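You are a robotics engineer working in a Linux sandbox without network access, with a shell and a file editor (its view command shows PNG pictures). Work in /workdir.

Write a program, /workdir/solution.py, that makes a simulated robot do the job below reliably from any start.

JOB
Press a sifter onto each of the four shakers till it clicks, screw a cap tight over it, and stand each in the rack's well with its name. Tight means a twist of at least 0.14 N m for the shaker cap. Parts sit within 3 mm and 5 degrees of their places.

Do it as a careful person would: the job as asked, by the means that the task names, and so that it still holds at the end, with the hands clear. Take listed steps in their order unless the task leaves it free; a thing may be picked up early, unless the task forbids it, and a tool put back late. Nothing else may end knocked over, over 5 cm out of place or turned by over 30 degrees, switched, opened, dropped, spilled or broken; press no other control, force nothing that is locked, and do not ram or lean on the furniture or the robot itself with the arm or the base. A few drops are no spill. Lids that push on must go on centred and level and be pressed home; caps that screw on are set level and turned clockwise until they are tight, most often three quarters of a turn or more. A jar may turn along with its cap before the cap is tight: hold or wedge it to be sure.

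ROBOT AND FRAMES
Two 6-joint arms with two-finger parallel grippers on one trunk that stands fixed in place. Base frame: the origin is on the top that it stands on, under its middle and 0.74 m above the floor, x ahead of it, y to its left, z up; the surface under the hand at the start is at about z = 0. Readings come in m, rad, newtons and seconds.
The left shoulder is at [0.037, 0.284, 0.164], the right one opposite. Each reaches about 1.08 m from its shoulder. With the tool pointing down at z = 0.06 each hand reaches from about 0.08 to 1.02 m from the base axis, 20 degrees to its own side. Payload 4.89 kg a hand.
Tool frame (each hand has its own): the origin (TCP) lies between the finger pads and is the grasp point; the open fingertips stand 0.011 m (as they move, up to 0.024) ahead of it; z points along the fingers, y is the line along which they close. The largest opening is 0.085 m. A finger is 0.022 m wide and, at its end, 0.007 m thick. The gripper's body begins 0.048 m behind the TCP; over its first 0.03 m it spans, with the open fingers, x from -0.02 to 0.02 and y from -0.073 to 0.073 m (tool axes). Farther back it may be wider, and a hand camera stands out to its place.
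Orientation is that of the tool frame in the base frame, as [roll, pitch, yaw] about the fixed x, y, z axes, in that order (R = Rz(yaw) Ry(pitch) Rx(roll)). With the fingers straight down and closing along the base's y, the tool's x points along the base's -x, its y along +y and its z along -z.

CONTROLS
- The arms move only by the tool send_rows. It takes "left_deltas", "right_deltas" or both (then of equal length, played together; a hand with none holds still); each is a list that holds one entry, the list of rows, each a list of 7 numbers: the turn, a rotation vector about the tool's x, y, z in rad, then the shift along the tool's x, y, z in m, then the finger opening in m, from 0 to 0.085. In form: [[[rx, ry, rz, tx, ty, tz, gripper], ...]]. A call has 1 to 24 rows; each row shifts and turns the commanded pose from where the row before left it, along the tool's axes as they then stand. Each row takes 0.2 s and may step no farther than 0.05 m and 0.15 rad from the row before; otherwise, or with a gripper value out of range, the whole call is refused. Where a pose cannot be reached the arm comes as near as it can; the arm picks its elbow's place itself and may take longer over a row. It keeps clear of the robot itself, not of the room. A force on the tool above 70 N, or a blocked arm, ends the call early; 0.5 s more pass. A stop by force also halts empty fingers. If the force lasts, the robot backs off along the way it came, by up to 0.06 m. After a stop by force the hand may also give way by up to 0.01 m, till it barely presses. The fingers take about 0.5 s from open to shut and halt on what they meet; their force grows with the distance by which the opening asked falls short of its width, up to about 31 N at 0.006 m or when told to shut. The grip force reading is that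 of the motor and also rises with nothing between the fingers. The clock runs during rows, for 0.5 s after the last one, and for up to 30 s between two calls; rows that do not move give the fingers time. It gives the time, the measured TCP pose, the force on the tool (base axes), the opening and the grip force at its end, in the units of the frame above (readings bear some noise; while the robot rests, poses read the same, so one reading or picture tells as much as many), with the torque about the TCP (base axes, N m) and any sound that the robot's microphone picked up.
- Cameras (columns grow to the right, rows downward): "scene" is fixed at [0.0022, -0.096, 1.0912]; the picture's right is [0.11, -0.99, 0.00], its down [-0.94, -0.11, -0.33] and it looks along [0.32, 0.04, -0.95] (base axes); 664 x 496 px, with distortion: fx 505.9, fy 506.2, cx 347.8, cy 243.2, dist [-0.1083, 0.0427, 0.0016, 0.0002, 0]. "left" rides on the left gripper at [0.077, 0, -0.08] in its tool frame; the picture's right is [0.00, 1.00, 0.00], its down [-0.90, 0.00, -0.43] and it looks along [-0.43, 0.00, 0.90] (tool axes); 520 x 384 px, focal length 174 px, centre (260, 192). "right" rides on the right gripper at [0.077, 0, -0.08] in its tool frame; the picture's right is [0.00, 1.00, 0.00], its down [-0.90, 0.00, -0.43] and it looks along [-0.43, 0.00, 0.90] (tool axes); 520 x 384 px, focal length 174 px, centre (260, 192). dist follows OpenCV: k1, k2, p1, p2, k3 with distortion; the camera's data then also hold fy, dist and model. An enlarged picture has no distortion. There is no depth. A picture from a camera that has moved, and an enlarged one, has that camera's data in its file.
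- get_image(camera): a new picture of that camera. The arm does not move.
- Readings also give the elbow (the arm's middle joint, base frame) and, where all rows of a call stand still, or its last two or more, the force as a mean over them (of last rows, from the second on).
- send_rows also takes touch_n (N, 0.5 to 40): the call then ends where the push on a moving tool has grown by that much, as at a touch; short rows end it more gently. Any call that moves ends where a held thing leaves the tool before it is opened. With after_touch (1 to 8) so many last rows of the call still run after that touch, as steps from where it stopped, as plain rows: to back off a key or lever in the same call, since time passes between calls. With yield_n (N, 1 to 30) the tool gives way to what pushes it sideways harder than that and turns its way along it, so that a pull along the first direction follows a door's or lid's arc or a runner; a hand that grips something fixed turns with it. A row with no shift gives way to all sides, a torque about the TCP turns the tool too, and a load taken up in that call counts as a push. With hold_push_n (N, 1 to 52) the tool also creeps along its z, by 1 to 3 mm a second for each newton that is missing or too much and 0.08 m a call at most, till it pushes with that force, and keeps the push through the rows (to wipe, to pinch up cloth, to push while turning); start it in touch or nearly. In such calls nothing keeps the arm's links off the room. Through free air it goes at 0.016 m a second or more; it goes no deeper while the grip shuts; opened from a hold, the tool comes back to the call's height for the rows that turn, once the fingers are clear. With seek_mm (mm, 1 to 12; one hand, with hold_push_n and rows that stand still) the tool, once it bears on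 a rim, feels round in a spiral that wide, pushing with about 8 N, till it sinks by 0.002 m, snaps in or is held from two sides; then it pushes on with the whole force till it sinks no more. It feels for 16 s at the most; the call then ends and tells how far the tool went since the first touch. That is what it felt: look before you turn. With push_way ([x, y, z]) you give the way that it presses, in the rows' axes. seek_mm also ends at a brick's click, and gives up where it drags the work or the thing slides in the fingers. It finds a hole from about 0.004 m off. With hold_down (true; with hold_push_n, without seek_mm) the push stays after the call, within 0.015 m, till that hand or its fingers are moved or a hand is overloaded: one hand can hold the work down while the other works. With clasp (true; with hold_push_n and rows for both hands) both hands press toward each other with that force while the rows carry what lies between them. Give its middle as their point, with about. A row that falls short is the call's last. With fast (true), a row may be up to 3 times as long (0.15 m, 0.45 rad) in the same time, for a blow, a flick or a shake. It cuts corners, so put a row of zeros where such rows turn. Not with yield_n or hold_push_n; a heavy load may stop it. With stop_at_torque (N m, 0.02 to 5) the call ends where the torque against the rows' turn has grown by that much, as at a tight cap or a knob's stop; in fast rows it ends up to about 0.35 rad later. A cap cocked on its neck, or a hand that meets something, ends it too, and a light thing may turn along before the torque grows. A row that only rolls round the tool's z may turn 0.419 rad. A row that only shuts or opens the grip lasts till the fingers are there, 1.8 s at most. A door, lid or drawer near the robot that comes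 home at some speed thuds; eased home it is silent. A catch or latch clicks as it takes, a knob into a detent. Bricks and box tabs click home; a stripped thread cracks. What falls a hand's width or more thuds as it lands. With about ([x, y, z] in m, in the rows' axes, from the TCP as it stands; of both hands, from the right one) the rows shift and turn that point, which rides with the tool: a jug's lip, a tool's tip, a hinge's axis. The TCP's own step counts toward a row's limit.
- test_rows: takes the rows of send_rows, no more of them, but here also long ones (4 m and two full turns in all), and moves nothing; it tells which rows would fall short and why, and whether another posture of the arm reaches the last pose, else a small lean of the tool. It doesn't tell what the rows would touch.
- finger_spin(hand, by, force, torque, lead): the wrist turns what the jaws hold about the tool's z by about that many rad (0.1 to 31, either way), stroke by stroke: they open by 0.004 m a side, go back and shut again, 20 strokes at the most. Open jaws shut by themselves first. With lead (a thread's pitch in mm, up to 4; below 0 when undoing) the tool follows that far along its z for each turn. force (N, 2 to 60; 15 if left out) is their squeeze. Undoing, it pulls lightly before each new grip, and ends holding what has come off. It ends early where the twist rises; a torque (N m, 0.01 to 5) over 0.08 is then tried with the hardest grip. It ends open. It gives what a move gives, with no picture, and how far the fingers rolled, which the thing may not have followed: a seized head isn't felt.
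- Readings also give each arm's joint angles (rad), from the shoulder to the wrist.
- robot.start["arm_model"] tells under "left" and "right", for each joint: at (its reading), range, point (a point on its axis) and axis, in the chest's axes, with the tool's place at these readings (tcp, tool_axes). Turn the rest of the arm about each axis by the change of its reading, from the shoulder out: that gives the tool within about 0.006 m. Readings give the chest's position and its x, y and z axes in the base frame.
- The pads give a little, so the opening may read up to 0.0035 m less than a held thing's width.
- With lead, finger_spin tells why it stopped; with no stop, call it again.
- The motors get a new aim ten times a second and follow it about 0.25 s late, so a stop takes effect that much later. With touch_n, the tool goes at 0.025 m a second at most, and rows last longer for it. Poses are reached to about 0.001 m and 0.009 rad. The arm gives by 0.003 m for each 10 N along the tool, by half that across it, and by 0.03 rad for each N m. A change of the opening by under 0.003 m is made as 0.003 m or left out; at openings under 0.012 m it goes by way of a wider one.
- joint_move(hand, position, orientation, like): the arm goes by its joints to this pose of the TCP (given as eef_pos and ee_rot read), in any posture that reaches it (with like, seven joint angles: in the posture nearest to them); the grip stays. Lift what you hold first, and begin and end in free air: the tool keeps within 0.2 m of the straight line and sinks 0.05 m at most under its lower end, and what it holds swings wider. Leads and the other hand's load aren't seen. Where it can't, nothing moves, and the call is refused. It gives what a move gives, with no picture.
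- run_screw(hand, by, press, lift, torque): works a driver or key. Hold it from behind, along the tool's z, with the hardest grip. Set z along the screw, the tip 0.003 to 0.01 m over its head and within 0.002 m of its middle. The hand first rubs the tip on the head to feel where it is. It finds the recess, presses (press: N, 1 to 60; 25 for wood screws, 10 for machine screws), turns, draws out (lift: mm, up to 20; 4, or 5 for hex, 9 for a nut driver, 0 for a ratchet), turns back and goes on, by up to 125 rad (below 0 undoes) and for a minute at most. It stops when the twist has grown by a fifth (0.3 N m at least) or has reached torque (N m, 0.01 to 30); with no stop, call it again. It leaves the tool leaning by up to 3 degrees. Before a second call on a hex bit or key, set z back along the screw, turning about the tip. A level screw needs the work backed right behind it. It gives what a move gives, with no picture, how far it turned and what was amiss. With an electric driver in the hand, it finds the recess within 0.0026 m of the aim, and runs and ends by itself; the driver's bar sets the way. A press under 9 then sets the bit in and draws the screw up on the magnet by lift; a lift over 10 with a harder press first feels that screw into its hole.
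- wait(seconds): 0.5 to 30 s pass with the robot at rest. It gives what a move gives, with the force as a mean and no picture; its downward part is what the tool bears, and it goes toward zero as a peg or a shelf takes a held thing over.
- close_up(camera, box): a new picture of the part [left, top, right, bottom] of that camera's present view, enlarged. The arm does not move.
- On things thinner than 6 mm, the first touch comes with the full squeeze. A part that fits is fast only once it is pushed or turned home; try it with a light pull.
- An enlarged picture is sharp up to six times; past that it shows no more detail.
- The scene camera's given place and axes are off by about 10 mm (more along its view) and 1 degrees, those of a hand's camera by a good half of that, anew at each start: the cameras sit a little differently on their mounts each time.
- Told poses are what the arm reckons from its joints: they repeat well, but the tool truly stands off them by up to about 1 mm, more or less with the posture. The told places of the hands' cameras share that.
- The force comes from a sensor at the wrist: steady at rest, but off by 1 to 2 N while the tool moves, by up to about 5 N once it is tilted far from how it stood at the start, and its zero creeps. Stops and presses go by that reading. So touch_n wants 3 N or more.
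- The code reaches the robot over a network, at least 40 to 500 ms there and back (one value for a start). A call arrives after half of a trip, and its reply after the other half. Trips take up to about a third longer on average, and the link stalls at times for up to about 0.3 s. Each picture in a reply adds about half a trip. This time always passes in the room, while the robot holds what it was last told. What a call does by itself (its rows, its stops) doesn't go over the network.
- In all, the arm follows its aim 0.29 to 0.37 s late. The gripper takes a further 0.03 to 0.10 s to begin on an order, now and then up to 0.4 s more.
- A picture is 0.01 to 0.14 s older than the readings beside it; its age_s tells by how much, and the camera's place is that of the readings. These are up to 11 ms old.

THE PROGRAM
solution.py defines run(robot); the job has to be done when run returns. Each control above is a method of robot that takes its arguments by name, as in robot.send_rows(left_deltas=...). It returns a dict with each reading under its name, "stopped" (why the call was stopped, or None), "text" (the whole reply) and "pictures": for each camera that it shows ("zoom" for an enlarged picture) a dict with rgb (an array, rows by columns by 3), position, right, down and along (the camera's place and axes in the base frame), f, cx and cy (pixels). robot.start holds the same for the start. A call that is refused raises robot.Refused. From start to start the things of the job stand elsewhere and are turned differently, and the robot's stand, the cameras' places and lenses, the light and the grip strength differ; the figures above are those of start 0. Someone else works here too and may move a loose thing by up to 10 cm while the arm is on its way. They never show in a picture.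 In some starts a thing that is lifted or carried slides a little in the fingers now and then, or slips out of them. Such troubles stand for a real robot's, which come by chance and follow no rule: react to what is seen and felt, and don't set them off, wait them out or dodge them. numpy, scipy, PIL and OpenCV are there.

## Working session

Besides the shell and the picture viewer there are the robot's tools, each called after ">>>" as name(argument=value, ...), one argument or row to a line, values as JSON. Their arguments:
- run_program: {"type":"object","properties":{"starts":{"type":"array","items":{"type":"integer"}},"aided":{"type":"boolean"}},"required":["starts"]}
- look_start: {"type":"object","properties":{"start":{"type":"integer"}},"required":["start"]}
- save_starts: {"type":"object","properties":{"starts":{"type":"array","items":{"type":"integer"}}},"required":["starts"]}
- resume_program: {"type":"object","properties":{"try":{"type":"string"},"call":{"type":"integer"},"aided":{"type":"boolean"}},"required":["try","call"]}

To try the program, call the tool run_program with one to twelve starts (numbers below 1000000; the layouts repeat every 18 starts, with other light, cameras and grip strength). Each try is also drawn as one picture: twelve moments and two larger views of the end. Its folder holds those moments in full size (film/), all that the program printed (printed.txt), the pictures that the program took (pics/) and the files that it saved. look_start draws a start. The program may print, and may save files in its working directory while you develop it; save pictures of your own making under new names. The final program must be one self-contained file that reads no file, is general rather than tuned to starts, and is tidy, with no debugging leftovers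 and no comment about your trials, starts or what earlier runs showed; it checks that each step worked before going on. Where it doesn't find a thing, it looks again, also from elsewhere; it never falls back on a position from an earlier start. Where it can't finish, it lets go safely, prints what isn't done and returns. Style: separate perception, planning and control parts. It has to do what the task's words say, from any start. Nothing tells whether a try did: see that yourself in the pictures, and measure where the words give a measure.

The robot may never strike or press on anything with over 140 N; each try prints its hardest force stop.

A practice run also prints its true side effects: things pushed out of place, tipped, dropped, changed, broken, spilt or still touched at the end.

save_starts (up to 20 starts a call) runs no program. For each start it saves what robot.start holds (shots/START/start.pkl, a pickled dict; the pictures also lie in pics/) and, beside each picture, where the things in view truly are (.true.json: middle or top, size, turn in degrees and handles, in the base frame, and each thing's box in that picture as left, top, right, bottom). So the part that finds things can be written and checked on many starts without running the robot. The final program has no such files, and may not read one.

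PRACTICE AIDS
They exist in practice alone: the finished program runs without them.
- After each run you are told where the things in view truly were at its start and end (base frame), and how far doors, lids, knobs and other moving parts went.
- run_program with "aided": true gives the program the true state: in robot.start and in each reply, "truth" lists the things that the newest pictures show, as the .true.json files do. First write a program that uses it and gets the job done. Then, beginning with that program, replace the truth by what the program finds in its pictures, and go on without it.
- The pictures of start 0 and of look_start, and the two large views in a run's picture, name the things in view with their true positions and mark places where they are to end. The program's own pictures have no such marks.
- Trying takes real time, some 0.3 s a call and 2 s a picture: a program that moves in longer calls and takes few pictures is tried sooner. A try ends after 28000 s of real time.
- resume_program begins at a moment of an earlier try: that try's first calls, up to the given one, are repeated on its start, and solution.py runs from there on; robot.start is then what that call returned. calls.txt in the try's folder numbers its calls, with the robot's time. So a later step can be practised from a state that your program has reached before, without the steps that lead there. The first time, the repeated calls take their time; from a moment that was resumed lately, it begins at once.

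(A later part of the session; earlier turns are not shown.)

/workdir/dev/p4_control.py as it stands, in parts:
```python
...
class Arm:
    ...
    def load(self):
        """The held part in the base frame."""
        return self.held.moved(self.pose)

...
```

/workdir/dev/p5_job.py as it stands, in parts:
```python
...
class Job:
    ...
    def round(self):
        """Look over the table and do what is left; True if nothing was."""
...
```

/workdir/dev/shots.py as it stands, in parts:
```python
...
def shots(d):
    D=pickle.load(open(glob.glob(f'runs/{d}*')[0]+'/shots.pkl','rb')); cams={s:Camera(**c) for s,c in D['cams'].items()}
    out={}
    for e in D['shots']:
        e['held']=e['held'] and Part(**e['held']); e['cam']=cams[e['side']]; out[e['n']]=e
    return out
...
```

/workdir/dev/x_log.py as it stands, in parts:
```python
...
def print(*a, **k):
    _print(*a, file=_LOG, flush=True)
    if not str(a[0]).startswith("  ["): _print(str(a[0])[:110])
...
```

>>> run_program(
  starts=[3,0,8,13],
  aided=true,
)

```text
start 3: the program ran to its end; ended at 1006 s after 543 calls; force stops 0; side effects: none; picture: runs/017_start3/film.png
truly, at the start (base frame, m): shaker rack middle [0.35, 0.04, 0.014], turned -90.0 degrees; salt shaker middle [0.468, -0.314, 0.05], turned 46.0 degrees; pepper shaker middle [0.427, 0.324, 0.05], turned 101.0 degrees; garlic shaker middle [0.28, -0.427, 0.05], turned -64.0 degrees; cayenne shaker middle [0.181, 0.249, 0.04], turned 173.0 degrees; sifter middle [0.233, 0.001, 0.005], turned 18.0 degrees; shaker cap middle [0.379, -0.179, 0.022], turned -118.0 degrees; sifter middle [0.462, 0.105, 0.005], turned -89.0 degrees; shaker cap middle [0.506, 0.415, 0.022], turned -41.0 degrees; sifter middle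 [0.447, -0.074, 0.005], turned -108.0 degrees; shaker cap middle [0.247, -0.286, 0.022], turned 56.0 degrees; sifter middle [0.256, 0.49, 0.015], turned -174.0 degrees; shaker cap middle [0.313, 0.515, 0.017], turned 82.0 degrees; leaflet middle [0.607, 0.071, 0.133], turned -87.0 degrees; green board middle [0.369, -0.278, 0.005], turned -70.0 degrees; green board middle [0.348, 0.353, 0.005], turned -109.0 degrees
truly, at the end (base frame, m): shaker rack middle [0.35, 0.04, 0.014], turned -90.0 degrees; salt shaker middle [0.361, 0.135, 0.048], turned 50.0 degrees; pepper shaker middle [0.359, 0.071, 0.048], turned -15.0 degrees; garlic shaker middle [0.359, 0.007, 0.048], turned -42.0 degrees; cayenne shaker middle [0.359, -0.055, 0.048], turned 79.0 degrees; shaker cap middle [0.361, 0.135, 0.082], turned 6.0 degrees; sifter middle [0.359, -0.055, 0.085], turned -176.0 degrees; shaker cap middle [0.359, -0.055, 0.082], turned -10.0 degrees; sifter middle [0.361, 0.135, 0.085], turned -135.0 degrees; shaker cap middle [0.359, 0.007, 0.082], turned -165.0 degrees; shaker cap middle [0.359, 0.071, 0.082], turned 78.0 degrees; green board middle [0.349, 0.353, 0.005], turned -109.0 degrees; green board middle [0.369, -0.278, 0.005], turned -70.0 degrees; leaflet middle [0.607, 0.071, 0.133], turned -87.0 degrees
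The pepper shaker's cap is tight at 0.22 N m.
The salt shaker's cap is tight at 0.21 N m.
The cayenne shaker's cap is tight at 0.54 N m.
The garlic shaker's cap is tight at 0.23 N m.
Done: all four shakers have their sifters, are capped tight and stand in their wells.

start 0: the program ran to its end; ended at 263 s after 150 calls; force stops 0; side effects: none; picture: runs/017_start0/film.png
truly, at the start (base frame, m): shaker rack middle [0.314, 0.03, 0.014], turned -88.0 degrees; salt shaker middle [0.452, -0.231, 0.05], turned 118.0 degrees; pepper shaker middle [0.125, 0.095, 0.04], turned -64.0 degrees; garlic shaker middle [0.255, -0.169, 0.05], turned 84.0 degrees; sifter middle [0.433, -0.356, 0.015], turned 116.0 degrees; shaker cap middle [0.27, -0.405, 0.022], turned 106.0 degrees; sifter middle [0.198, -0.054, 0.005], turned 135.0 degrees; shaker cap middle [0.198, 0.282, 0.022], turned 30.0 degrees; sifter middle [0.214, 0.077, 0.005], turned -118.0 degrees; shaker cap middle [0.135, -0.21, 0.016], turned -64.0 degrees; sifter middle [0.441, 0.388, 0.015], turned 45.0 degrees; shaker cap middle [0.227, 0.375, 0.022], turned -51.0 degrees; leaflet middle [0.555, 0.04, 0.133], turned -90.0 degrees; green board middle [0.322, -0.274, 0.005], turned -80.0 degrees
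truly, at the end (base frame, m): shaker rack middle [0.314, 0.03, 0.014], turned -88.0 degrees; salt shaker middle [0.452, -0.231, 0.05], turned 118.0 degrees; pepper shaker middle [0.125, 0.095, 0.04], turned -64.0 degrees; garlic shaker middle [0.255, -0.169, 0.05], turned 84.0 degrees; cayenne shaker middle [0.315, 0.48, 0.04], turned 171.0 degrees; sifter middle [0.433, -0.356, 0.015], turned 116.0 degrees; shaker cap middle [0.27, -0.405, 0.022], turned 106.0 degrees; sifter middle [0.198, -0.054, 0.005], turned 135.0 degrees; shaker cap middle [0.198, 0.282, 0.022], turned 30.0 degrees; sifter middle [0.214, 0.077, 0.005], turned -118.0 degrees; shaker cap middle [0.135, -0.21, 0.016], turned -64.0 degrees; sifter middle [0.441, 0.388, 0.015], turned 45.0 degrees; shaker cap middle [0.227, 0.375, 0.022], turned -51.0 degrees; green board middle [0.302, 0.333, 0.005], turned -96.0 degrees; green board middle [0.322, -0.274, 0.005], turned -80.0 degrees; leaflet middle [0.555, 0.04, 0.133], turned -90.0 degrees
Looking again: the left camera's pictures of the rack do not agree.
Looking again: the left camera's pictures of the rack do not agree.
Looking again: the left camera's pictures of the rack do not agree.
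Not done: the salt shaker: its sifter is not on, its cap is not on, its cap is not tight.
Not done: the pepper shaker: its sifter is not on, its cap is not on, its cap is not tight.
Not done: the garlic shaker: its sifter is not on, its cap is not on, its cap is not tight.
Not done: the cayenne shaker: its sifter is not on, its cap is not on, its cap is not tight.

start 8: the program ran to its end; ended at 1049 s after 565 calls; force stops 0; side effects: none; picture: runs/017_start8/film.png
truly, at the start (base frame, m): shaker rack middle [0.374, 0.048, 0.014], turned -84.0 degrees; salt shaker middle [0.398, -0.313, 0.05], turned -15.0 degrees; pepper shaker middle [0.434, 0.331, 0.05], turned 16.0 degrees; garlic shaker middle [0.163, -0.19, 0.05], turned -150.0 degrees; cayenne shaker middle [0.183, 0.258, 0.05], turned 77.0 degrees; sifter middle [0.269, -0.416, 0.015], turned 20.0 degrees; shaker cap middle [0.379, -0.208, 0.022], turned 4.0 degrees; sifter middle [0.225, 0.099, 0.005], turned 66.0 degrees; shaker cap middle [0.22, 0.473, 0.022], turned -19.0 degrees; sifter middle [0.333, -0.396, 0.015], turned -158.0 degrees; shaker cap middle [0.262, 0.004, 0.012], turned 19.0 degrees; sifter middle [0.511, 0.423, 0.012], turned -157.0 degrees; shaker cap middle [0.385, 0.461, 0.022], turned -46.0 degrees; leaflet middle [0.614, 0.021, 0.133], turned -89.0 degrees; green board middle [0.342, 0.358, 0.005], turned -98.0 degrees; green board middle [0.339, -0.27, 0.005], turned -75.0 degrees
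truly, at the end (base frame, m): shaker rack middle [0.373, 0.048, 0.014], turned -84.0 degrees; salt shaker middle [0.373, 0.144, 0.048], turned 42.0 degrees; pepper shaker middle [0.38, 0.081, 0.048], turned -136.0 degrees; garlic shaker middle [0.386, 0.017, 0.048], turned -165.0 degrees; cayenne shaker middle [0.392, -0.046, 0.048], turned -21.0 degrees; shaker cap middle [0.38, 0.081, 0.082], turned 88.0 degrees; shaker cap middle [0.386, 0.017, 0.082], turned -158.0 degrees; shaker cap middle [0.373, 0.144, 0.082], turned 166.0 degrees; sifter middle [0.373, 0.144, 0.085], turned 97.0 degrees; shaker cap middle [0.392, -0.046, 0.082], turned -7.0 degrees; green board middle [0.342, 0.358, 0.005], turned -98.0 degrees; green board middle [0.339, -0.27, 0.005], turned -75.0 degrees
Looking again: the right arm did not arrive (it fell short).
The cayenne shaker's cap is tight at 0.54 N m.
The salt shaker's cap is tight at 0.23 N m.
The pepper shaker's cap is tight at 0.67 N m.
Looking again: the cap does not sit well in the fingers.
The garlic shaker's cap is tight at 0.25 N m.

start 13: the program ran to its end; ended at 1030 s after 501 calls; force stops 0; side effects: none; picture: runs/017_start13/film.png
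truly, at the start (base frame, m): shaker rack middle [0.259, 0.074, 0.014], turned -79.0 degrees; salt shaker middle [0.238, -0.427, 0.022], turned 177.0 degrees; pepper shaker middle [0.389, 0.164, 0.04], turned 153.0 degrees; garlic shaker middle [0.271, -0.148, 0.05], turned 15.0 degrees; cayenne shaker middle [0.502, 0.422, 0.04], turned 140.0 degrees; sifter middle [0.006, 0.108, 0.005], turned -178.0 degrees; shaker cap middle [0.374, -0.195, 0.022], turned 166.0 degrees; shaker cap middle [0.403, 0.301, 0.022], turned -159.0 degrees; sifter middle [0.366, -0.333, 0.015], turned -58.0 degrees; shaker cap middle [0.403, 0.032, 0.012], turned -38.0 degrees; sifter middle [0.235, 0.564, 0.012], turned -177.0 degrees; leaflet middle [0.564, 0.118, 0.133], turned -92.0 degrees; green board middle [0.292, -0.245, 0.005], turned -94.0 degrees; green board middle [0.32, 0.414, 0.005], turned -99.0 degrees
truly, at the end (base frame, m): shaker rack middle [0.259, 0.074, 0.014], turned -79.0 degrees; salt shaker middle [0.166, -0.025, 0.04], turned 155.0 degrees; pepper shaker middle [0.264, 0.107, 0.048], turned 93.0 degrees; garlic shaker middle [0.275, 0.044, 0.048], turned -52.0 degrees; cayenne shaker middle [0.287, -0.019, 0.048], turned -35.0 degrees; shaker cap middle [0.275, 0.044, 0.082], turned -54.0 degrees; sifter middle [0.074, 0.296, 0.005], turned 166.0 degrees; shaker cap middle [0.264, 0.107, 0.082], turned -44.0 degrees; shaker cap middle [0.287, -0.019, 0.082], turned 12.0 degrees; shaker cap middle [0.218, 0.378, 0.022], turned -16.0 degrees; green board middle [0.32, 0.414, 0.005], turned -99.0 degrees; leaflet middle [0.564, 0.118, 0.133], turned -92.0 degrees; green board middle [0.292, -0.245, 0.005], turned -94.0 degrees
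The garlic shaker's cap is tight at 0.20 N m.
Looking again: the sifter does not sit well in the fingers.
The pepper shaker's cap is tight at 0.26 N m.
Looking again: the left arm did not arrive (it fell short).
The cayenne shaker's cap is tight at 0.24 N m.
Looking again: the sifter is not where it was.
Not done: the salt shaker: its sifter is not on, its cap is not on, its cap is not tight.
```

```bash
cd /workdir; cut -c1-170 runs/017_start3/log.txt | grep -v -E "sees|held|seize" | head -150
```

```text
  [0 t0] == round
  [52 t85] cal [0.0, 6.1, -13.8] [-0.08, 0.1, 0.0] misfit 0.3 13
  [52 t85] cal [-1.4, -1.6, 6.7] [0.39, -0.19, -0.08] misfit 0.2 13
  [52 t85] survey True 16 boards 2 table 0.73 0.68 cay(0.181,0.249) gar(0.279,-0.428) sal(0.468,-0.315) pep(0.427,0.324) cap(0.506,0.414) cap(0.379,-0.180) cap(0.313,0.51
  [52 t85] == assemble pepper shaker
  [68 t130] touch True pepper shaker foot [180.5, -75.3, 0.1] F [0.6, 0.4, 0.7]
  [70 t132] == press_sifter pepper
  [86 t156] bring [181.0, -76.7, 83.0] left [0.2, -0.1, -0.6] calls 3 tilt 0.4 W [[0.1, 0.6, 0.4], [-0.05, 0.01, 0.01]]
  [87 t159] touch True sifter foot [181.2, -76.8, 73.9] F [-0.2, 0.5, 2.1]
  [92 t164] ! heard: snap
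  [93 t165] press True F [-2.5, 3.6, 18.0] tcp 96.7
  [95 t169] == start_cap pepper
  [112 t201] bring [181.6, -76.7, 85.0] left [0.1, 0.2, -0.8] calls 3 tilt 0.0 W [[0.7, 0.6, 0.3], [-0.09, 0.09, -0.01]]
  [113 t206] touch True cap foot [182.0, -76.7, 69.1] F [-0.1, -0.2, 1.2]
  [115 t215] screw 5.63 stop False wound 2.86 top [182.5, -77.1, 89.3] F [0.4, -1.8, 7.9] Tz 0.01
  [123 t234] screw 5.70 stop False wound 2.85 top [182.8, -77.0, 86.3] F [-0.3, 2.8, 8.2] Tz 0.04
  [125 t236] == tighten left
  [138 t266] screw 0.36 stop False wound -2.21 top [320.2, 0.3, 245.2] F [-0.8, 1.1, -0.1] Tz -0.01
  [139 t267] screw 0.36 stop False wound -1.84 top [320.0, -0.1, 245.0] F [-1.3, 1.3, 0.3] Tz 0.01
  [140 t269] screw 0.34 stop False wound -1.51 top [319.8, 0.2, 244.9] F [-1.5, 0.4, 0.1] Tz 0.03
  [141 t270] screw 0.30 stop False wound -1.20 top [320.3, 0.1, 244.8] F [-2.3, 0.5, 0.9] Tz 0.01
  [142 t271] screw 0.34 stop False wound -0.87 top [320.0, 0.6, 244.7] F [-2.3, 0.9, 0.7] Tz 0.19
The pepper shaker's cap is tight at 0.22 N m.
  [145 t278] == stand_in_well left
  [147 t280] rack [349.8, 39.7] err [-0.2, -0.3]
  [152 t287] bring [359.9, 71.7, 31.0] left [0.1, -0.3, -0.1] calls 4 tilt 0.2 W [[0.6, 0.2, -1.1], [-0.02, 0.08, -0.01]]
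  [153 t292] touch True pepper shaker foot [360.0, 71.6, 7.9] F [0.7, 0.9, 0.5]
  [155 t295] == assemble salt shaker
  [167 t324] touch True salt shaker foot [225.0, 0.3, 0.6] F [0.4, 0.1, -2.0]
  [169 t327] == press_sifter salt
  [186 t354] bring [225.0, -0.2, 83.0] left [-0.2, -0.0, -0.2] calls 4 tilt 0.2 W [[0.5, -0.3, -0.4], [0.03, 0.08, 0.0]]
  [187 t357] touch True sifter foot [224.8, 0.3, 73.6] F [0.8, -0.3, 0.5]
  [192 t362] ! heard: snap
  [193 t363] press True F [-1.2, -1.9, 21.3] tcp 96.7
  [195 t366] == start_cap salt
  [211 t395] bring [225.2, 0.2, 85.0] left [-0.0, -0.1, -0.3] calls 2 tilt 0.3 W [[0.5, -0.2, -0.1], [0.03, 0.07, -0.01]]
  [212 t399] touch True cap foot [225.5, 0.3, 68.2] F [-0.1, -0.1, 0.2]
  [214 t408] screw 5.66 stop False wound 2.85 top [226.0, 0.3, 88.7] F [1.2, -2.2, 7.4] Tz 0.02
  [222 t427] screw 5.70 stop False wound 2.85 top [226.4, 1.1, 86.1] F [-1.1, -2.3, 7.8] Tz 0.03
  [224 t429] == tighten right
  [238 t460] screw 0.36 stop False wound -2.30 top [319.5, 0.5, 245.0] F [0.2, 0.1, -2.6] Tz 0.03
  [239 t461] screw 0.28 stop False wound -2.02 top [319.4, 0.5, 244.9] F [-0.3, 0.7, -3.2] Tz 0.02
  [240 t462] screw 0.30 stop False wound -1.71 top [319.3, 0.5, 244.3] F [-0.1, 0.1, 0.3] Tz 0.07
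  [241 t463] screw 0.20 stop False wound -1.52 top [319.2, 0.5, 244.3] F [0.0, 0.1, -0.7] Tz 0.17
The salt shaker's cap is tight at 0.21 N m.
  [244 t470] == stand_in_well right
  [246 t472] rack [349.5, 39.4] err [-0.5, -0.6]
  [252 t480] bring [359.6, 135.4, 31.0] left [-0.3, -0.3, 0.4] calls 5 tilt 0.1 W [[0.4, -0.1, -1.9], [0.01, 0.09, 0.0]]
  [254 t487] touch True salt shaker foot [359.9, 135.6, 8.4] F [-0.2, 0.1, -1.8]
  [256 t490] == assemble cayenne shaker
  [268 t521] touch True cayenne shaker foot [224.6, 0.0, -0.3] F [1.5, 0.8, 1.0]
  [270 t524] == press_sifter cayenne
  [286 t548] bring [224.8, -0.0, 83.0] left [0.2, -0.0, 0.1] calls 3 tilt 0.3 W [[0.3, 0.8, -0.2], [-0.14, 0.04, -0.02]]
  [287 t551] touch True sifter foot [225.2, -0.3, 73.2] F [0.7, 0.6, 1.0]
  [292 t556] ! heard: snap
  [293 t557] press True F [-0.9, 4.8, 22.4] tcp 96.4
  [295 t560] == start_cap cayenne
  [309 t584] bring [225.0, -0.7, 85.0] left [0.1, -0.1, 0.3] calls 1 tilt 0.3 W [[0.6, 0.7, 0.2], [-0.11, 0.09, 0.01]]
  [310 t588] touch True cap foot [225.1, -1.0, 68.4] F [0.0, 0.6, 1.0]
  [312 t598] screw 5.68 stop False wound 2.84 top [225.8, -1.8, 89.2] F [1.4, -1.9, 6.4] Tz 0.03
  [319 t616] screw 5.70 stop False wound 2.84 top [226.2, -2.0, 86.4] F [0.8, 1.3, 4.4] Tz 0.05
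  [321 t618] == tighten left
  [333 t647] screw 0.36 stop False wound -2.21 top [320.3, 0.3, 245.5] F [-1.2, 2.6, 0.6] Tz 0.0
  [334 t648] screw 0.36 stop False wound -1.84 top [320.3, -0.2, 245.3] F [2.1, -1.5, -7.5] Tz 0.04
  [335 t650] screw 0.36 stop False wound -1.48 top [320.0, -0.3, 244.9] F [2.6, -1.9, -7.0] Tz 0.05
  [336 t651] screw 0.34 stop False wound -1.15 top [320.3, -0.1, 245.2] F [0.2, 0.5, -5.1] Tz 0.21
  [337 t652] screw 0.05 stop False wound -1.10 top [320.3, -0.1, 244.8] F [-0.4, 0.4, 0.8] Tz 0.15
  [338 t653] screw 0.14 stop False wound -0.96 top [320.2, -0.0, 244.7] F [-2.4, 2.8, 4.1] Tz 0.11
  [339 t654] screw 0.22 stop False wound -0.75 top [320.4, 0.3, 244.8] F [0.2, -1.6, 0.2] Tz 0.55
The cayenne shaker's cap is tight at 0.54 N m.
  [342 t661] == stand_in_well left
  [344 t662] rack [349.9, 40.3] err [-0.1, 0.3]
  [347 t666] bring [359.9, -55.7, 31.0] left [-0.1, 0.3, 0.8] calls 2 tilt 0.2 W [[0.0, 0.7, -1.5], [-0.13, -0.01, 0.0]]
  [349 t672] touch True cayenne shaker foot [359.9, -55.4, 8.5] F [0.6, 0.6, 0.9]
  [351 t675] == assemble garlic shaker
  [366 t708] touch True garlic shaker foot [225.3, 0.1, -0.2] F [-0.3, 0.3, 1.0]
  [368 t711] == press_sifter garlic
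  [383 t744] touch True sifter foot [150.1, -60.1, -0.3] F [1.0, 0.3, 1.2]
  [400 t768] bring [225.5, -0.1, 83.0] left [0.1, 0.1, 0.6] calls 2 tilt 0.1 W [[0.2, 0.1, -0.1], [-0.03, 0.02, 0.01]]
  [401 t771] touch True sifter foot [226.2, -0.4, 74.0] F [-0.6, 0.5, 1.0]
  [406 t776] ! heard: snap
  [407 t777] press True F [-1.5, 3.1, 20.9] tcp 96.9
  [409 t781] == start_cap garlic
  [423 t812] touch True cap foot [150.4, 59.1, 0.9] F [-0.1, -0.1, 0.9]
  [442 t842] bring [225.9, -0.9, 85.0] left [-0.0, -0.2, 0.3] calls 3 tilt 0.1 W [[-0.1, -0.2, 0.0], [0.01, 0.0, -0.01]]
  [443 t847] touch True cap foot [226.1, -0.6, 68.5] F [0.0, 0.1, 0.9]
  [445 t856] screw 5.69 stop False wound 2.84 top [226.8, -0.6, 89.1] F [0.7, 1.6, 7.2] Tz -0.01
  [452 t874] screw 5.70 stop False wound 2.85 top [228.0, 0.1, 86.6] F [0.7, 0.1, 7.9] Tz -0.01
  [454 t876] == tighten right
  [470 t911] screw 0.36 stop False wound -2.31 top [320.2, -0.3, 245.1] F [0.0, -0.6, 0.2] Tz -0.02
  [471 t912] screw 0.36 stop False wound -1.95 top [320.1, -0.3, 244.9] F [0.4, -0.4, 0.1] Tz 0.01
  [472 t913] screw 0.34 stop False wound -1.60 top [320.1, -0.3, 244.8] F [0.1, -0.4, 0.1] Tz 0.08
  [473 t914] screw 0.20 stop False wound -1.41 top [320.1, -0.3, 244.7] F [-0.6, -0.4, 0.0] Tz 0.16
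  [474 t915] screw 0.05 stop False wound -1.36 top [320.2, -0.2, 244.5] F [-0.3, -0.3, 0.1] Tz 0.2
The garlic shaker's cap is tight at 0.23 N m.
  [477 t922] == stand_in_well right
  [479 t923] rack [349.2, 39.8] err [-0.8, -0.2]
  [481 t925] bring [359.4, 7.8, 31.0] left [-0.3, 0.1, -0.1] calls 1 tilt 0.1 W [[0.2, -0.1, -1.2], [0.01, 0.02, 0.0]]
  [483 t932] touch True garlic shaker foot [358.8, 7.6, 8.0] F [0.2, 0.2, 1.2]
  [485 t935] == round
  [513 t962] survey False 16 boards 2 table 0.73 0.68 salW(0.359,0.136) garW(0.360,0.008) cayW(0.360,-0.056) cpu 66
  [543 t1006] survey True 30 boards 2 table 0.73 0.68 salW(0.360,0.136) pepW(0.360,0.072) garW(0.360,0.008) cayW(0.360,-0.056) cpu 74
Done: all four shakers have their sifters, are capped tight and stand in their wells.
  [543 t1006] end pics 118 cpu 74
```

View /workdir/runs/017_start3/film.png

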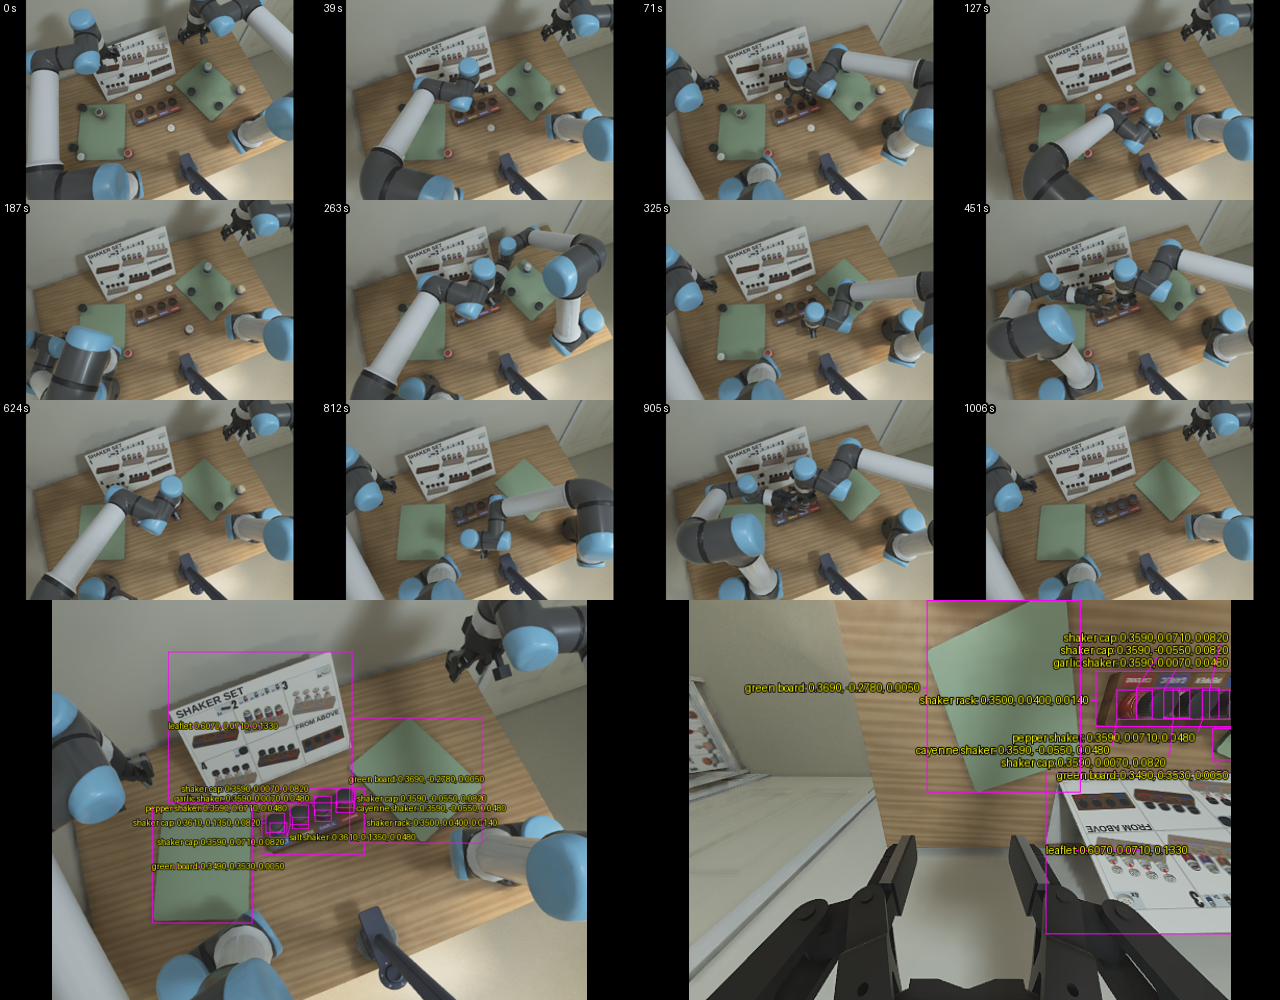

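```bash
cd /workdir; cat dev/shots.py; python3 - <<'E'
import pickle,numpy as np
for run in ('017_start3','017_start8','017_start13'):
    d=pickle.load(open(f'runs/{run}/shots.pkl','rb'))
    last={}
    print(run)
    for s in d['shots']:
        T=s['truth']
        for j in T:
            if j['name'].endswith('shaker'):
                for c in T:
                    if c['name']=='shaker cap' and np.linalg.norm(np.array(c['centre'])[:2]-np.array(j['centre'])[:2])<.004:
                        dz=c['centre'][2]-j['centre'][2]
                        rel=(c['turn']-j['turn'])%360 if 'turn' in c else None
                        key=(round(dz,3),rel)
                        if last.get(j['name'])!=key and dz<.13: print('  ',s['n'],j['name'],key,j['centre'])
                        last[j['name']]=key
print(T[0])
E
```

```text
import sys; sys.path.insert(0,'/workdir/dev')
from lab import *
def shots(d):
    D=pickle.load(open(glob.glob(f'runs/{d}*')[0]+'/shots.pkl','rb')); cams={s:Camera(**c) for s,c in D['cams'].items()}
    out={}
    for e in D['shots']:
        e['held']=e['held'] and Part(**e['held']); e['cam']=cams[e['side']]; out[e['n']]=e
    return out
def view_of(e):
    t=e['told']; pic=dict(right=t[:3,0],down=t[:3,1],along=t[:3,2],position=t[:3,3],f=e['f'],cx=e['mid'][0]+.5,cy=e['mid'][1]+.5,rgb=cv2.imdecode(e['png'],1))
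    return View(pic,e['cam'],e['body'].astype(float))
def overlay(v,part,k=2,col=(255,0,255),im=None):
    shape=SHAPES[" ".join([part.kind,*part.fitted[-1:]])]; pose=part.pose
    pts=apply(pose,shape.outline(apply(np.linalg.inv(pose),v.eye))[:,:3]); pts=pts[v.shows(v.project(pts))]
    return draw(v,pts,col,im,k)
def gamma(v,g=.55):
    v.rgb=255*(v.rgb/255)**g; return v
def save(ims,cols,w=760,name='view/a.png'):
    rows=[np.hstack([cv2.resize(i,(w,int(w*ims[0].shape[0]/ims[0].shape[1])),interpolation=cv2.INTER_AREA) for i in (ims[k:k+cols]+[np.zeros_like(ims[0])]*cols)[:cols]]) for k in range(0,len(ims),cols)]
    cv2.imwrite(name,np.vstack(rows)[...,::-1])
017_start3
   108 pepper shaker (0.127, None) [0.181, -0.077, 0.04]
   125 pepper shaker (0.035, None) [0.184, -0.078, 0.147]
   129 pepper shaker (0.034, None) [0.319, -0.002, 0.197]
   208 salt shaker (0.126, None) [0.225, 0.001, 0.04]
   224 salt shaker (0.035, None) [0.226, 0.001, 0.147]
   246 salt shaker (0.034, None) [0.361, 0.136, 0.155]
   307 cayenne shaker (0.126, None) [0.225, -0.001, 0.04]
   321 cayenne shaker (0.034, None) [0.227, -0.002, 0.148]
   438 garlic shaker (0.126, None) [0.226, -0.001, 0.04]
   454 garlic shaker (0.035, None) [0.228, -0.001, 0.147]
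   479 garlic shaker (0.034, None) [0.36, 0.009, 0.156]
017_start8
   133 cayenne shaker (0.126, None) [0.166, -0.032, 0.04]
   149 cayenne shaker (0.034, None) [0.167, -0.033, 0.147]
   243 salt shaker (0.127, None) [0.163, -0.031, 0.04]
   244 salt shaker (0.126, None) [0.163, -0.031, 0.04]
   260 salt shaker (0.035, None) [0.164, -0.031, 0.147]
   264 salt shaker (0.034, None) [0.322, 0.0, 0.199]
   350 pepper shaker (0.127, None) [0.227, -0.001, 0.04]
   366 pepper shaker (0.034, None) [0.228, -0.001, 0.148]
   370 pepper shaker (0.035, None) [0.319, 0.0, 0.198]
   391 pepper shaker (0.034, None) [0.379, 0.081, 0.154]
   513 garlic shaker (0.126, None) [0.225, -0.002, 0.04]
   530 garlic shaker (0.034, None) [0.226, -0.003, 0.148]
   534 garlic shaker (0.035, None) [0.32, 0.0, 0.198]
   554 garlic shaker (0.034, None) [0.386, 0.017, 0.156]
017_start13
   114 garlic shaker (0.128, None) [0.166, -0.029, 0.04]
   131 garlic shaker (0.035, None) [0.168, -0.028, 0.147]
   155 garlic shaker (0.034, None) [0.275, 0.044, 0.155]
   290 pepper shaker (0.126, None) [0.389, 0.164, 0.04]
   309 pepper shaker (0.035, None) [0.39, 0.163, 0.147]
   331 pepper shaker (0.034, None) [0.264, 0.107, 0.155]
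   431 cayenne shaker (0.124, None) [0.165, -0.034, 0.04]
   447 cayenne shaker (0.034, None) [0.166, -0.036, 0.148]
{'name': 'shaker rack', 'centre': [0.259, 0.074, 0.014], 'size': [0.264, 0.092, 0.028], 'yaw': -79.0, 'tilt': 0, 'foot_top_z': [0.0, 0.028]}
```

```bash
cd /workdir; cut -c1-200 runs/017_start0/log.txt | head -8; echo; grep -n -B9 -A3 "Looking again" runs/017_start8/log.txt | cut -c1-260; echo;  grep -n -B7 -A3 "Looking again" runs/017_start13/log.txt | cut -c1-260
```

```text
  [0 t0] == round
  [52 t91] cal [0.8, 3.9, 6.1] [1.63, -0.03, -0.12] misfit 1.9 13
Looking again: the left camera's pictures of the rack do not agree.
  [52 t91] == round
  [100 t176] cal [0.8, 4.0, 6.2] [1.64, -0.04, -0.06] misfit 1.9 13
Looking again: the left camera's pictures of the rack do not agree.
  [100 t176] == round
  [149 t261] cal [1.0, 4.0, 6.1] [1.64, -0.08, -0.1] misfit 1.8 13

11-  [71 t144] sees sifter s0.72 [331.9, -396.0, 15.0] shift 0.8 err [-1.1, -0.0, 0.0] tilt 0.0/0
12-  [77 t156] seize right sifter gap 0.0375 gf 33.9 lean 0.01
13-  [79 t157] held sifter s0.45 at [-1.3, 0.3, 20.4] moved [-0.4, 0.3, -0.1] lean [0.1, 0.0] err [-0.3, 0.5, -0.1] tilt 0.3/0
14-  [81 t161] sees cayenne shaker s0.53 [164.3, -32.3, 40.0] shift 2.4 err [-0.7, 0.7, 0.0] tilt 0.0/0
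15-  [82 t161] held sifter s0.48 at [-1.7, 0.6, 19.8] moved [-0.5, 0.4, -0.5] lean [-0.3, 0.1] err [-1.2, 0.4, 1.2] tilt 0.1/0
16-  [86 t168] bring [164.3, -32.3, 83.0] left [-0.1, -0.0, -0.1] calls 4 tilt 0.2 W [[-0.4, 0.6, 1.2], [-0.09, -0.07, 0.0]]
17-  [87 t171] touch True sifter foot [164.4, -32.5, 74.0] F [0.4, 0.9, 1.9]
18-  [92 t176] ! heard: snap
19-  [93 t177] press True F [-1.6, -1.1, 19.7] tcp 97.3
20:Looking again: the right arm did not arrive (it fell short).
21-  [95 t180] == round
22-  [123 t208] survey True 16 boards 2 table 0.72 0.68 cay(0.164,-0.031) pep(0.433,0.332) gar(0.161,-0.189) sal(0.397,-0.313) cap(0.383,0.462) cap(0.219,0.475) cap(0.378,-0.207) cap(0.261,0.005) sif(0.224,0.099) sif(0.267,-0.416) sif(0.509,0.424) cpu 39
23-  [123 t208] == assemble cayenne shaker
--
150-  [444 t829] held sifter s0.58 at [0.7, 0.7, 18.4] moved [0.3, -0.1, -0.4] lean [-0.5, -0.0] err [-1.4, 0.2, 0.7] tilt 0.2/1
151-  [447 t834] bring [224.0, -2.0, 83.0] left [-0.2, 0.2, -0.1] calls 3 tilt 0.2 W [[0.3, 0.8, 1.1], [-0.11, 0.05, 0.01]]
152-  [448 t837] touch True sifter foot [224.4, -1.9, 74.2] F [0.1, 0.8, 1.9]
153-  [453 t842] ! heard: snap
154-  [454 t843] press True F [-1.9, -0.9, 20.2] tcp 96.0
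155-  [456 t846] == start_cap garlic
156-  [460 t858] sees cap s0.56 [219.3, 473.7, 21.5] shift 1.5 err [-0.7, 0.7, -0.5] tilt 0.0/0
157-  [464 t867] seize left cap gap 0.0445 gf 34.1 lean 0.24
158-  [466 t869] held cap s0.00 at [1.1, -0.0, 16.2] moved [0.0, -0.0, -0.0] lean [-13.7, -0.0] err [-0.4, -0.0, 0.2] tilt 0.0/0
159:Looking again: the cap does not sit well in the fingers.
160-  [466 t869] == round
161-  [493 t899] survey True 16 boards 2 table 0.72 0.68 salW(0.372,0.145) pepW(0.379,0.081) cayW(0.391,-0.046) gar(0.224,-0.001) cap(0.362,0.160) cpu 81
162-  [495 t907] held cap s0.57 at [1.1, 0.3, 16.0] moved [0.0, 0.3, -0.2] lean [-12.6, 0.1] err [-1.4, 1.1, 0.0] tilt 0.8/0

49-  [174 t368] seize left cayenne shaker gap 0.0437 gf 27.4 lean 0.00
50-  [177 t374] held cayenne shaker s0.33 at [3.3, 0.3, 17.5] moved [3.3, 0.3, 2.6] lean [-2.1, 0.1] err [-0.2, 3.4, 3.9] tilt 2.0/0
51-  [180 t382] touch True cayenne shaker foot [164.4, -29.5, 4.4] F [-0.6, 0.8, 0.6]
52-  [182 t385] == press_sifter cayenne
53-  [184 t389] sees sifter s0.64 [6.6, 107.7, 5.0] shift 0.7 err [0.6, -0.3, -0.0] tilt 0.0/0
54-  [187 t399] seize left sifter gap 0.038 gf 27.4 lean 0.00
55-  [189 t401] held sifter s0.00 at [0.1, 0.0, 19.5] moved [0.0, 0.0, -0.0] lean [-0.1, 0.0] err [0.7, -1.1, -0.2] tilt 0.1/0
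56:Looking again: the sifter does not sit well in the fingers.
57-  [189 t401] == round
58-  [215 t432] survey False 16 boards 2 table 0.68 0.73 garW(0.275,0.044) salL(0.238,-0.428) pep(0.390,0.165) cay(0.165,-0.034) cap(0.218,0.378) cap(0.403,0.301) cap(0.403,0.032) sif(0.074,0.296) sif(0.234,0.564) cpu 43
59-  [245 t493] survey False 30 boards 2 table 0.68 0.73 garW(0.276,0.044) salL(0.238,-0.427) pep(0.390,0.165) cay(0.165,-0.034) cap(0.218,0.378) cap(0.403,0.301) cap(0.404,0.032) sif(0.075,0.296) sif(0.234,0.564) cpu 56
--
112-  [371 t764] held sifter s0.45 at [-0.8, -0.2, 17.5] moved [-0.3, 0.0, -0.1] lean [-1.1, 0.0] err [0.4, 0.3, 1.0] tilt 0.6/1
113-  [372 t767] bring [165.6, -34.1, 83.0] left [0.1, 0.2, 0.7] calls 1 tilt 0.2 W [[-1.4, 0.8, 0.7], [-0.12, -0.21, 0.01]]
114-  [373 t770] touch True sifter foot [165.7, -34.1, 79.5] F [-1.6, 1.5, 0.5]
115-  [380 t780] bring [165.7, -33.3, 83.0] left [0.4, -0.3, -0.3] calls 5 tilt 0.3 W [[-1.4, 1.2, 0.3], [-0.19, -0.21, 0.0]]
116-  [381 t783] touch True sifter foot [165.8, -34.0, 74.7] F [-1.8, 1.2, 1.3]
117-  [388 t793] ! heard: snap
118-  [389 t794] press True F [-4.0, 1.5, 19.3] tcp 93.3
119:Looking again: the left arm did not arrive (it fell short).
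120-  [391 t798] == round
121-  [420 t832] survey True 16 boards 2 table 0.68 0.73 pepW(0.264,0.107) garW(0.276,0.044) salL(0.239,-0.428) cay(0.166,-0.034) cap(0.218,0.378) cap(0.404,0.032) sif(0.074,0.296) cpu 76
122-  [420 t832] == assemble cayenne shaker
--
149-  [476 t970] == assemble salt shaker
150-  [479 t979] sees salt shaker s0.39 [238.0, -427.1, 22.1] shift 0.8 err [0.0, -0.1, 0.1] tilt 89.9/90
151-  [487 t996] seize right salt shaker gap 0.0437 gf 27.8 lean 0.87
152-  [490 t1003] held salt shaker s0.46 at [3.2, -0.1, 7.7] moved [3.2, -0.1, -1.9] lean [39.3, -0.1] err [0.3, -1.1, 3.7] tilt 6.3/0
153-  [493 t1012] touch True salt shaker foot [164.3, -30.0, 5.9] F [-0.1, -2.2, 2.1]
154-  [495 t1015] == press_sifter salt
155-  [498 t1023] sees sifter s0.00 None
156:Looking again: the sifter is not where it was.
157-Not done: the salt shaker: its sifter is not on, its cap is not on, its cap is not tight.
158-  [501 t1030] end pics 121 cpu 82
```

```bash
cd /workdir; cat dev/p2a_view.py dev/p2b_edges.py
```

```text
# ============================================================================
# Perception
# ============================================================================

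# Surfaces as log brightness, red over green and blue over green, relative to the table's wood: mean and spread.
TINTS = {
    "wood": ((0, 0, 0), (1.0, 0.06, 0.08)),
    "board": ((0.1, -0.30, 0.09), (1.0, 0.07, 0.08)),
    "well": ((-0.55, -0.02, 0.09), (0.45, 0.10, 0.12)),
    "white": ((0.45, -0.19, 0.22), (0.5, 0.07, 0.11)),
    "dark": ((-0.6, -0.18, 0.25), (0.6, 0.09, 0.12)),
    "blue": ((-0.1, -0.43, 0.56), (1.0, 0.17, 0.20)),
    "purple": ((-0.1, -0.01, 0.64), (1.0, 0.12, 0.24)),
    "red": ((-0.2, 0.54, 0.12), (1.0, 0.38, 0.14)),
    "brown": ((-0.25, 0.12, -0.17), (0.6, 0.07, 0.10)),
    "cream": ((0.1, -0.11, 0), (0.7, 0.07, 0.08)),
    "grey": ((-0.3, -0.12, 0.15), (0.5, 0.08, 0.09)),
}
# Label and filling of each shaker; the rack's tags have the labels' colours.
COLOURS = {"salt": ("blue", "white"), "pepper": ("brown", "grey"),
           "garlic": ("purple", "cream"), "cayenne": ("red", "red")}


@dataclass
class Camera:
    """A hand camera: how it sits off its told place, and how the table's wood looks to it."""

    error: np.ndarray = field(default_factory=lambda: np.zeros(6))
    wood: np.ndarray = None


def nudge(change):
    return frame(turn(change[3:]), change[:3])


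def sample(image, pixels):
    flat = pixels.reshape(-1, pixels.shape[-2], 2).astype(np.float32)
    values = cv2.remap(image, flat, None, cv2.INTER_LINEAR, borderMode=cv2.BORDER_REPLICATE)
    return values.reshape(pixels.shape[:-1] + image.shape[2:])


def tone_of(rgb):
    level = np.log(rgb + 6)
    return np.stack([level.mean(-1), level[..., 0] - level[..., 1], level[..., 2] - level[..., 1]], -1)


def likeness(tone, tint, loose=1.0):
    """How well tones match a tint, from 0 to 1."""
    if tint == "holes":
        return tone[..., 3]
    if tint == "tag":
        return np.max([likeness(tone, label) for label in ("blue", "purple", "red")], 0)
    mean, spread = np.float32(TINTS[tint])
    return 1 / (1 + np.sum(np.square((tone[..., :3] - mean) / (spread * loose)), -1) ** 3)


class View:
    """One picture of a hand camera. Its masks have one cell for 4 by 4 pixels."""

    def __init__(self, picture, camera, body):
        self.camera = camera
        self.told = frame(np.column_stack([picture[key] for key in ("right", "down", "along")]), picture["position"])
        self.focal, self.middle = picture["f"], np.array([picture["cx"], picture["cy"]]) - 0.5
        self.rgb = picture["rgb"].astype(np.float32)
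        self.size = np.array(self.rgb.shape[1::-1])
        self.cells = np.stack(np.meshgrid(*(np.arange(1.5, size, 4) for size in self.size)), -1)
        self.body = body
        self.unmask()

    def unmask(self):
        """Hide only what the robot covers."""
        self.robot = self.hidden = self.covered(self.body)

    @property
    def pose(self):
        return self.told @ nudge(self.camera.error)

    @property
    def eye(self):
        return self.pose[:3, 3]

    def tone(self):
        """Tones with the colour cast and the shadows taken out; the fourth channel marks small holes in white."""
        rgb = cv2.GaussianBlur(self.rgb, (0, 0), 0.8)
        tone = tone_of(rgb) - self.camera.wood
        sunlit_wood = (rgb[..., 0] > 250) & (rgb[..., 2] < rgb[..., 1] - 30)
        tone[sunlit_wood] = tone[sunlit_wood] * [1, 0, 0]
        coarse = sample(tone, self.cells)
        light, known = np.zeros_like(coarse), np.zeros_like(coarse)
        for tint in ("wood", "board"):
            ground = (likeness(coarse, tint, 1.8) > 0.5) & ~self.robot
            light[ground], known[ground] = coarse[ground] - TINTS[tint][0], 1
        blur = 0.025 * self.focal / self.eye[2] / 4
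        light, known = (ndimage.gaussian_filter(layer, (blur, blur, 0)) for layer in (light, known))
        tone -= cv2.resize(light / (known + 0.04), tuple(self.size))
        width = 2 * round(0.0045 * self.focal / self.eye[2]) + 1
        sharp = tone_of(self.rgb)[..., 0]
        closed = cv2.morphologyEx(sharp, cv2.MORPH_CLOSE, cv2.getStructuringElement(cv2.MORPH_ELLIPSE, (width, width)))
        pits = np.clip((closed - sharp - 0.08) / 0.15, 0, 1) * likeness(cv2.blur(tone, (width, width)), "white", 1.2)
        return np.dstack([tone, np.clip(cv2.blur(pits, (width, width)) * 12, 0, 1)]).astype(np.float32)

    def project(self, points):
        pose = self.pose
        local = (points - pose[:3, 3]) @ pose[:3, :3]
        return self.focal * local[..., :2] / np.maximum(local[..., 2:], 1e-3) + self.middle

    def rays(self, pixels):
        flat = (pixels - self.middle) / self.focal
        return unit(np.concatenate([flat, np.ones_like(flat[..., :1])], -1)) @ self.pose[:3, :3].T

    def at_height(self, pixels, height):
        rays = self.rays(pixels)
        return self.eye + rays * (height - self.eye[2]) / np.minimum(rays[..., 2:], -1e-3)

    def covered(self, spheres):
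        offset = spheres[:, :3] - self.eye
        distance = np.linalg.norm(offset, axis=1)
        apart = distance > spheres[:, 3] + 0.004
        edge = np.sqrt(1 - (spheres[apart, 3] / distance[apart]) ** 2)
        return (self.rays(self.cells) @ unit(offset[apart]).T > edge).any(-1)

    def hide(self, corners):
        """Mask out a convex thing, given by points round it."""
        pose = self.pose
        corners = np.linspace(corners[:, None], corners[None], 9).reshape(-1, 3)
        corners = corners[(corners - pose[:3, 3]) @ pose[:3, 2] > 0.02]
        if len(corners) > 2:
            hull = cv2.convexHull(np.rint((self.project(corners) - 1.5) / 4).astype(np.int32))
            self.hidden = cv2.fillConvexPoly(self.hidden.astype(np.uint8), hull, 1) > 0

    def shows(self, pixels):
        inside = np.all((pixels > 1) & (pixels < self.size - 2), -1)
        cells = (np.clip(pixels, 0, self.size - 1) // 4).astype(int)
        return inside & ~self.hidden[cells[..., 1], cells[..., 0]]


def wood_tone(views):
    """The commonest warm tone on the table."""
    tones = []
    for view in views:
        ground = view.at_height(view.cells, 0)
        middle = (np.abs(ground[..., 0] - 0.25) < 0.25) & (np.abs(ground[..., 1]) < 0.5) & ~view.robot
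        tones.append(tone_of(sample(view.rgb, view.cells))[middle])
    tones = np.vstack(tones)
    warmth = tones[:, 1] - tones[:, 2]
    wood = np.median(tones[warmth > np.median(warmth)], 0)
    for _ in range(3):
        wood = np.median(tones[likeness(tones - wood, "wood") > 0.3], 0)
    return wood


def ring(radius, height, count, centre=(0, 0)):
    """Points on a level circle and their tangents, anticlockwise."""
    angle = (np.arange(count) + 0.5) * 2 * math.pi / count
    points = np.column_stack([centre[0] + radius * np.cos(angle), centre[1] + radius * np.sin(angle),
                              np.full(count, height)])
    return np.hstack([points, np.column_stack([-np.sin(angle), np.cos(angle), np.zeros(count)])])


def stroke(start, end, count):
    """Points on a straight line and their tangents."""
    points = np.linspace(start, end, 2 * count + 1)[1::2]
    return np.hstack([points, np.tile(unit(np.subtract(end, start)), (count, 1))])


def rectangle(centre, half, height, count):
    corners = [(centre[0] + x * half[0], centre[1] + y * half[1], height)
               for x, y in ((1, 1), (-1, 1), (-1, -1), (1, -1))]
    return np.vstack([stroke(a, b, count) for a, b in zip(corners, corners[1:] + corners[:1])])


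@dataclass
class Shape:
    """How a thing looks, in its own frame, whose origin is the middle of its foot.

    edges: points with tangents on the lines that show in pictures.
    walls: (low, high, radius) of round walls, whose outline depends on the eye's place.
    solid: (height, radius) corners of the body that hides its own far side.
    printed: like edges, but on a round wall and of use only where that faces the eye.
    """

    edges: np.ndarray
    walls: tuple = ()
    solid: tuple = ()
    printed: np.ndarray = None

    def outline(self, eye):
        lines = [self.edges]
        if self.printed is not None:
            points = self.printed[:, :3]
            lines.append(self.printed[np.sum(unit(points * [1, 1, 0]) * unit(eye - points), 1) > 0.2])
        for low, high, radius in self.walls:
            if np.hypot(*eye[:2]) > 2 * radius:
                for side in (-1, 1):
                    foot = radius * heading(math.atan2(eye[1], eye[0]) + side * math.acos(radius / np.hypot(*eye[:2])))
                    lines.append(stroke(foot + low * UP, foot + high * UP, math.ceil((high - low) / 0.003)))
        lines = np.vstack(lines)
        return lines[self.in_sight(lines[:, :3], eye)]

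    def in_sight(self, points, eye):
        if not self.solid:
            return np.ones(points.shape[:-1], bool)
        way = points[..., None, :] + unit(eye - points)[..., None, :] * np.geomspace(0.002, 0.08, 12)[:, None]
        body = np.interp(way[..., 2], *zip(*self.solid), left=0, right=0)
        return np.all(np.hypot(way[..., 0], way[..., 1]) > body - 0.0002, -1)


def rings(*circles):
    return np.vstack([ring(radius, height, 48) for radius, height in circles])


LABEL = rings((0.022, 0.0205), (0.022, 0.0502), (0.022, 0.0517))
BODY = ((0, 0.022), (0.055, 0.022), (0.061, 0.0185))
HOLES = [np.zeros(3)] + [0.0095 * heading(k * math.pi / 3) for k in range(6)]
TAGS = WELLS - [0.0415, 0, 0]
SHAPES = {
    "shaker": Shape(rings((0.022, 0.0547), (0.0196, 0.064), (0.0168, 0.080), (0.0168, 0.080), (0.0143, 0.080)),
                    ((0.021, 0.054, 0.022), (0.071, 0.079, 0.0168)),
                    (*BODY, (0.068, 0.0185), (0.069, 0.016), (0.0799, 0.016)), LABEL),
    "shaker sifter": Shape(np.vstack([rings((0.022, 0.0547), (0.019, 0.082))]
                                     + [ring(0.0018, 0.082, 8, hole) for hole in HOLES]),
                           ((0.021, 0.054, 0.022),), (*BODY, (0.0819, 0.019)), LABEL),
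    "shaker cap": Shape(rings((0.02195, 0.0855), (0.02195, 0.0855), (0.0215, 0.0625)),
                        ((0.021, 0.054, 0.022), (0.064, 0.084, 0.022)), (*BODY, (0.0625, 0.0213), (0.0854, 0.0219)), LABEL),
    "sifter": Shape(np.vstack([rings((0.019, 0), (0.019, 0.010))] + [ring(0.0018, 0.010, 8, hole) for hole in HOLES]),
                    (), ((0, 0.019), (0.0099, 0.019))),
    "cap": Shape(np.vstack([ring(0.02195, 0.023, 96), ring(0.0215, 0, 48)]), ((0.002, 0.021, 0.022),),
                 ((0, 0.0213), (0.0229, 0.0219))),
    "rack": Shape(np.vstack([ring(0.0238, RACK[2], 40, well) for well in WELLS]
                            + [rectangle(tag, (0.0107, 0.0272), RACK[2], 10) for tag in TAGS])),
    "board": Shape(rectangle((0, 0), (0.125, 0.15), BOARD, 30)),
}


def displaced(pose, change):
    """The pose shifted, and turned about its own origin, along the base axes."""
    return frame(turn(change[3:]) @ pose[:3, :3], pose[:3, 3] + change[:3])


def edge_profiles(shape, pose, view, offsets):
    """Edge strength across each visible point of the outline, and how the pose moves that point across it."""
    lens = view.pose
    lines = shape.outline(apply(np.linalg.inv(pose), lens[:3, 3]))
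    points = apply(pose, lines[:, :3])
    pixels = view.project(points)
    along = view.project(points + 1e-4 * lines[:, 3:] @ pose[:3, :3].T) - pixels
    keep = view.shows(pixels) & (np.linalg.norm(along, axis=1) > 1e-6)
    if not keep.any():
        return np.empty((0, len(offsets))), np.empty((0, 6))
    points, pixels, along = points[keep], pixels[keep], unit(along[keep])
    normal = along[:, ::-1] * [1, -1]
    scale = view.focal / ((points - lens[:3, 3]) @ lens[:3, 2])[:, None]
    half = np.maximum((offsets[1] - offsets[0]) * scale, 0.9)
    spots = [pixels[:, None] + normal[:, None] * (offsets * scale + side * half)[..., None] for side in (-1, 1)]
    one, two = (np.mean([sample(view.rgb, spot + aside * along[:, None]) for aside in (-1.3, 0, 1.3)], 0)
                for spot in spots)
    contrast = np.linalg.norm(two - one, axis=-1) / (np.linalg.norm(two + one, axis=-1) + 80)
    pull = np.column_stack([normal, -np.sum(normal * (pixels - view.middle), 1) / view.focal]) @ lens[:3, :3].T
    return contrast / (contrast + 0.10), np.hstack([pull, np.cross(points - pose[:3, 3], pull)])


def leeway(shift, rise=0.0, tilt=0.0, spin=0.0):
    """The ways in which a pose may be off, as rows of likely size."""
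    return np.diag([shift, shift, rise, tilt, tilt, spin])


def fit(shape, pose, views, ways, reach=0.004):
    """Move a pose till the shape's edges lie on those in the pictures; gives it and the edges' strength.

    The first two of the ways are searched all over, as far as reach.
    """
    total = np.zeros(len(ways))
    for width in [None, *np.geomspace(max(reach / 4, 0.0006), 0.0003, 5)]:
        offsets = np.linspace(-1, 1, 41) * (1.5 * reach if width is None else 3.5 * width)
        strength, motion = map(np.vstack, zip(*(edge_profiles(shape, pose, view, offsets) for view in views)))
        if len(strength) < 15:
            return pose, 0.0
        motion, step = motion @ ways.T, np.zeros(len(ways))
        if width is None:
            grid = np.stack(np.meshgrid(*[np.linspace(-reach, reach, 25)] * 2), -1).reshape(-1, 2)
            grid /= np.linalg.norm(ways[:2, :3], axis=1)
            cells = np.rint((grid @ motion[:, :2].T - offsets[0]) / (offsets[1] - offsets[0])).astype(int)
            step[:2] = grid[strength[np.arange(len(strength)), np.clip(cells, 0, 40)].sum(1).argmax()]
        else:
            for _ in range(8):
                belief = strength ** 3 * np.exp(-0.5 * ((offsets - (motion @ step)[:, None]) / width) ** 2)
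                mass = belief.sum(1) + 1e-9
                weight = mass / (mass + 0.3) / (4 * width) ** 2
                step = np.linalg.solve(motion.T * weight @ motion + np.eye(len(ways)),
                                       motion.T * weight @ (belief @ offsets / mass) - total)
        total += step
        pose = displaced(pose, step @ ways)
    return pose, float(strength[:, 18:23].max(1).mean())
```

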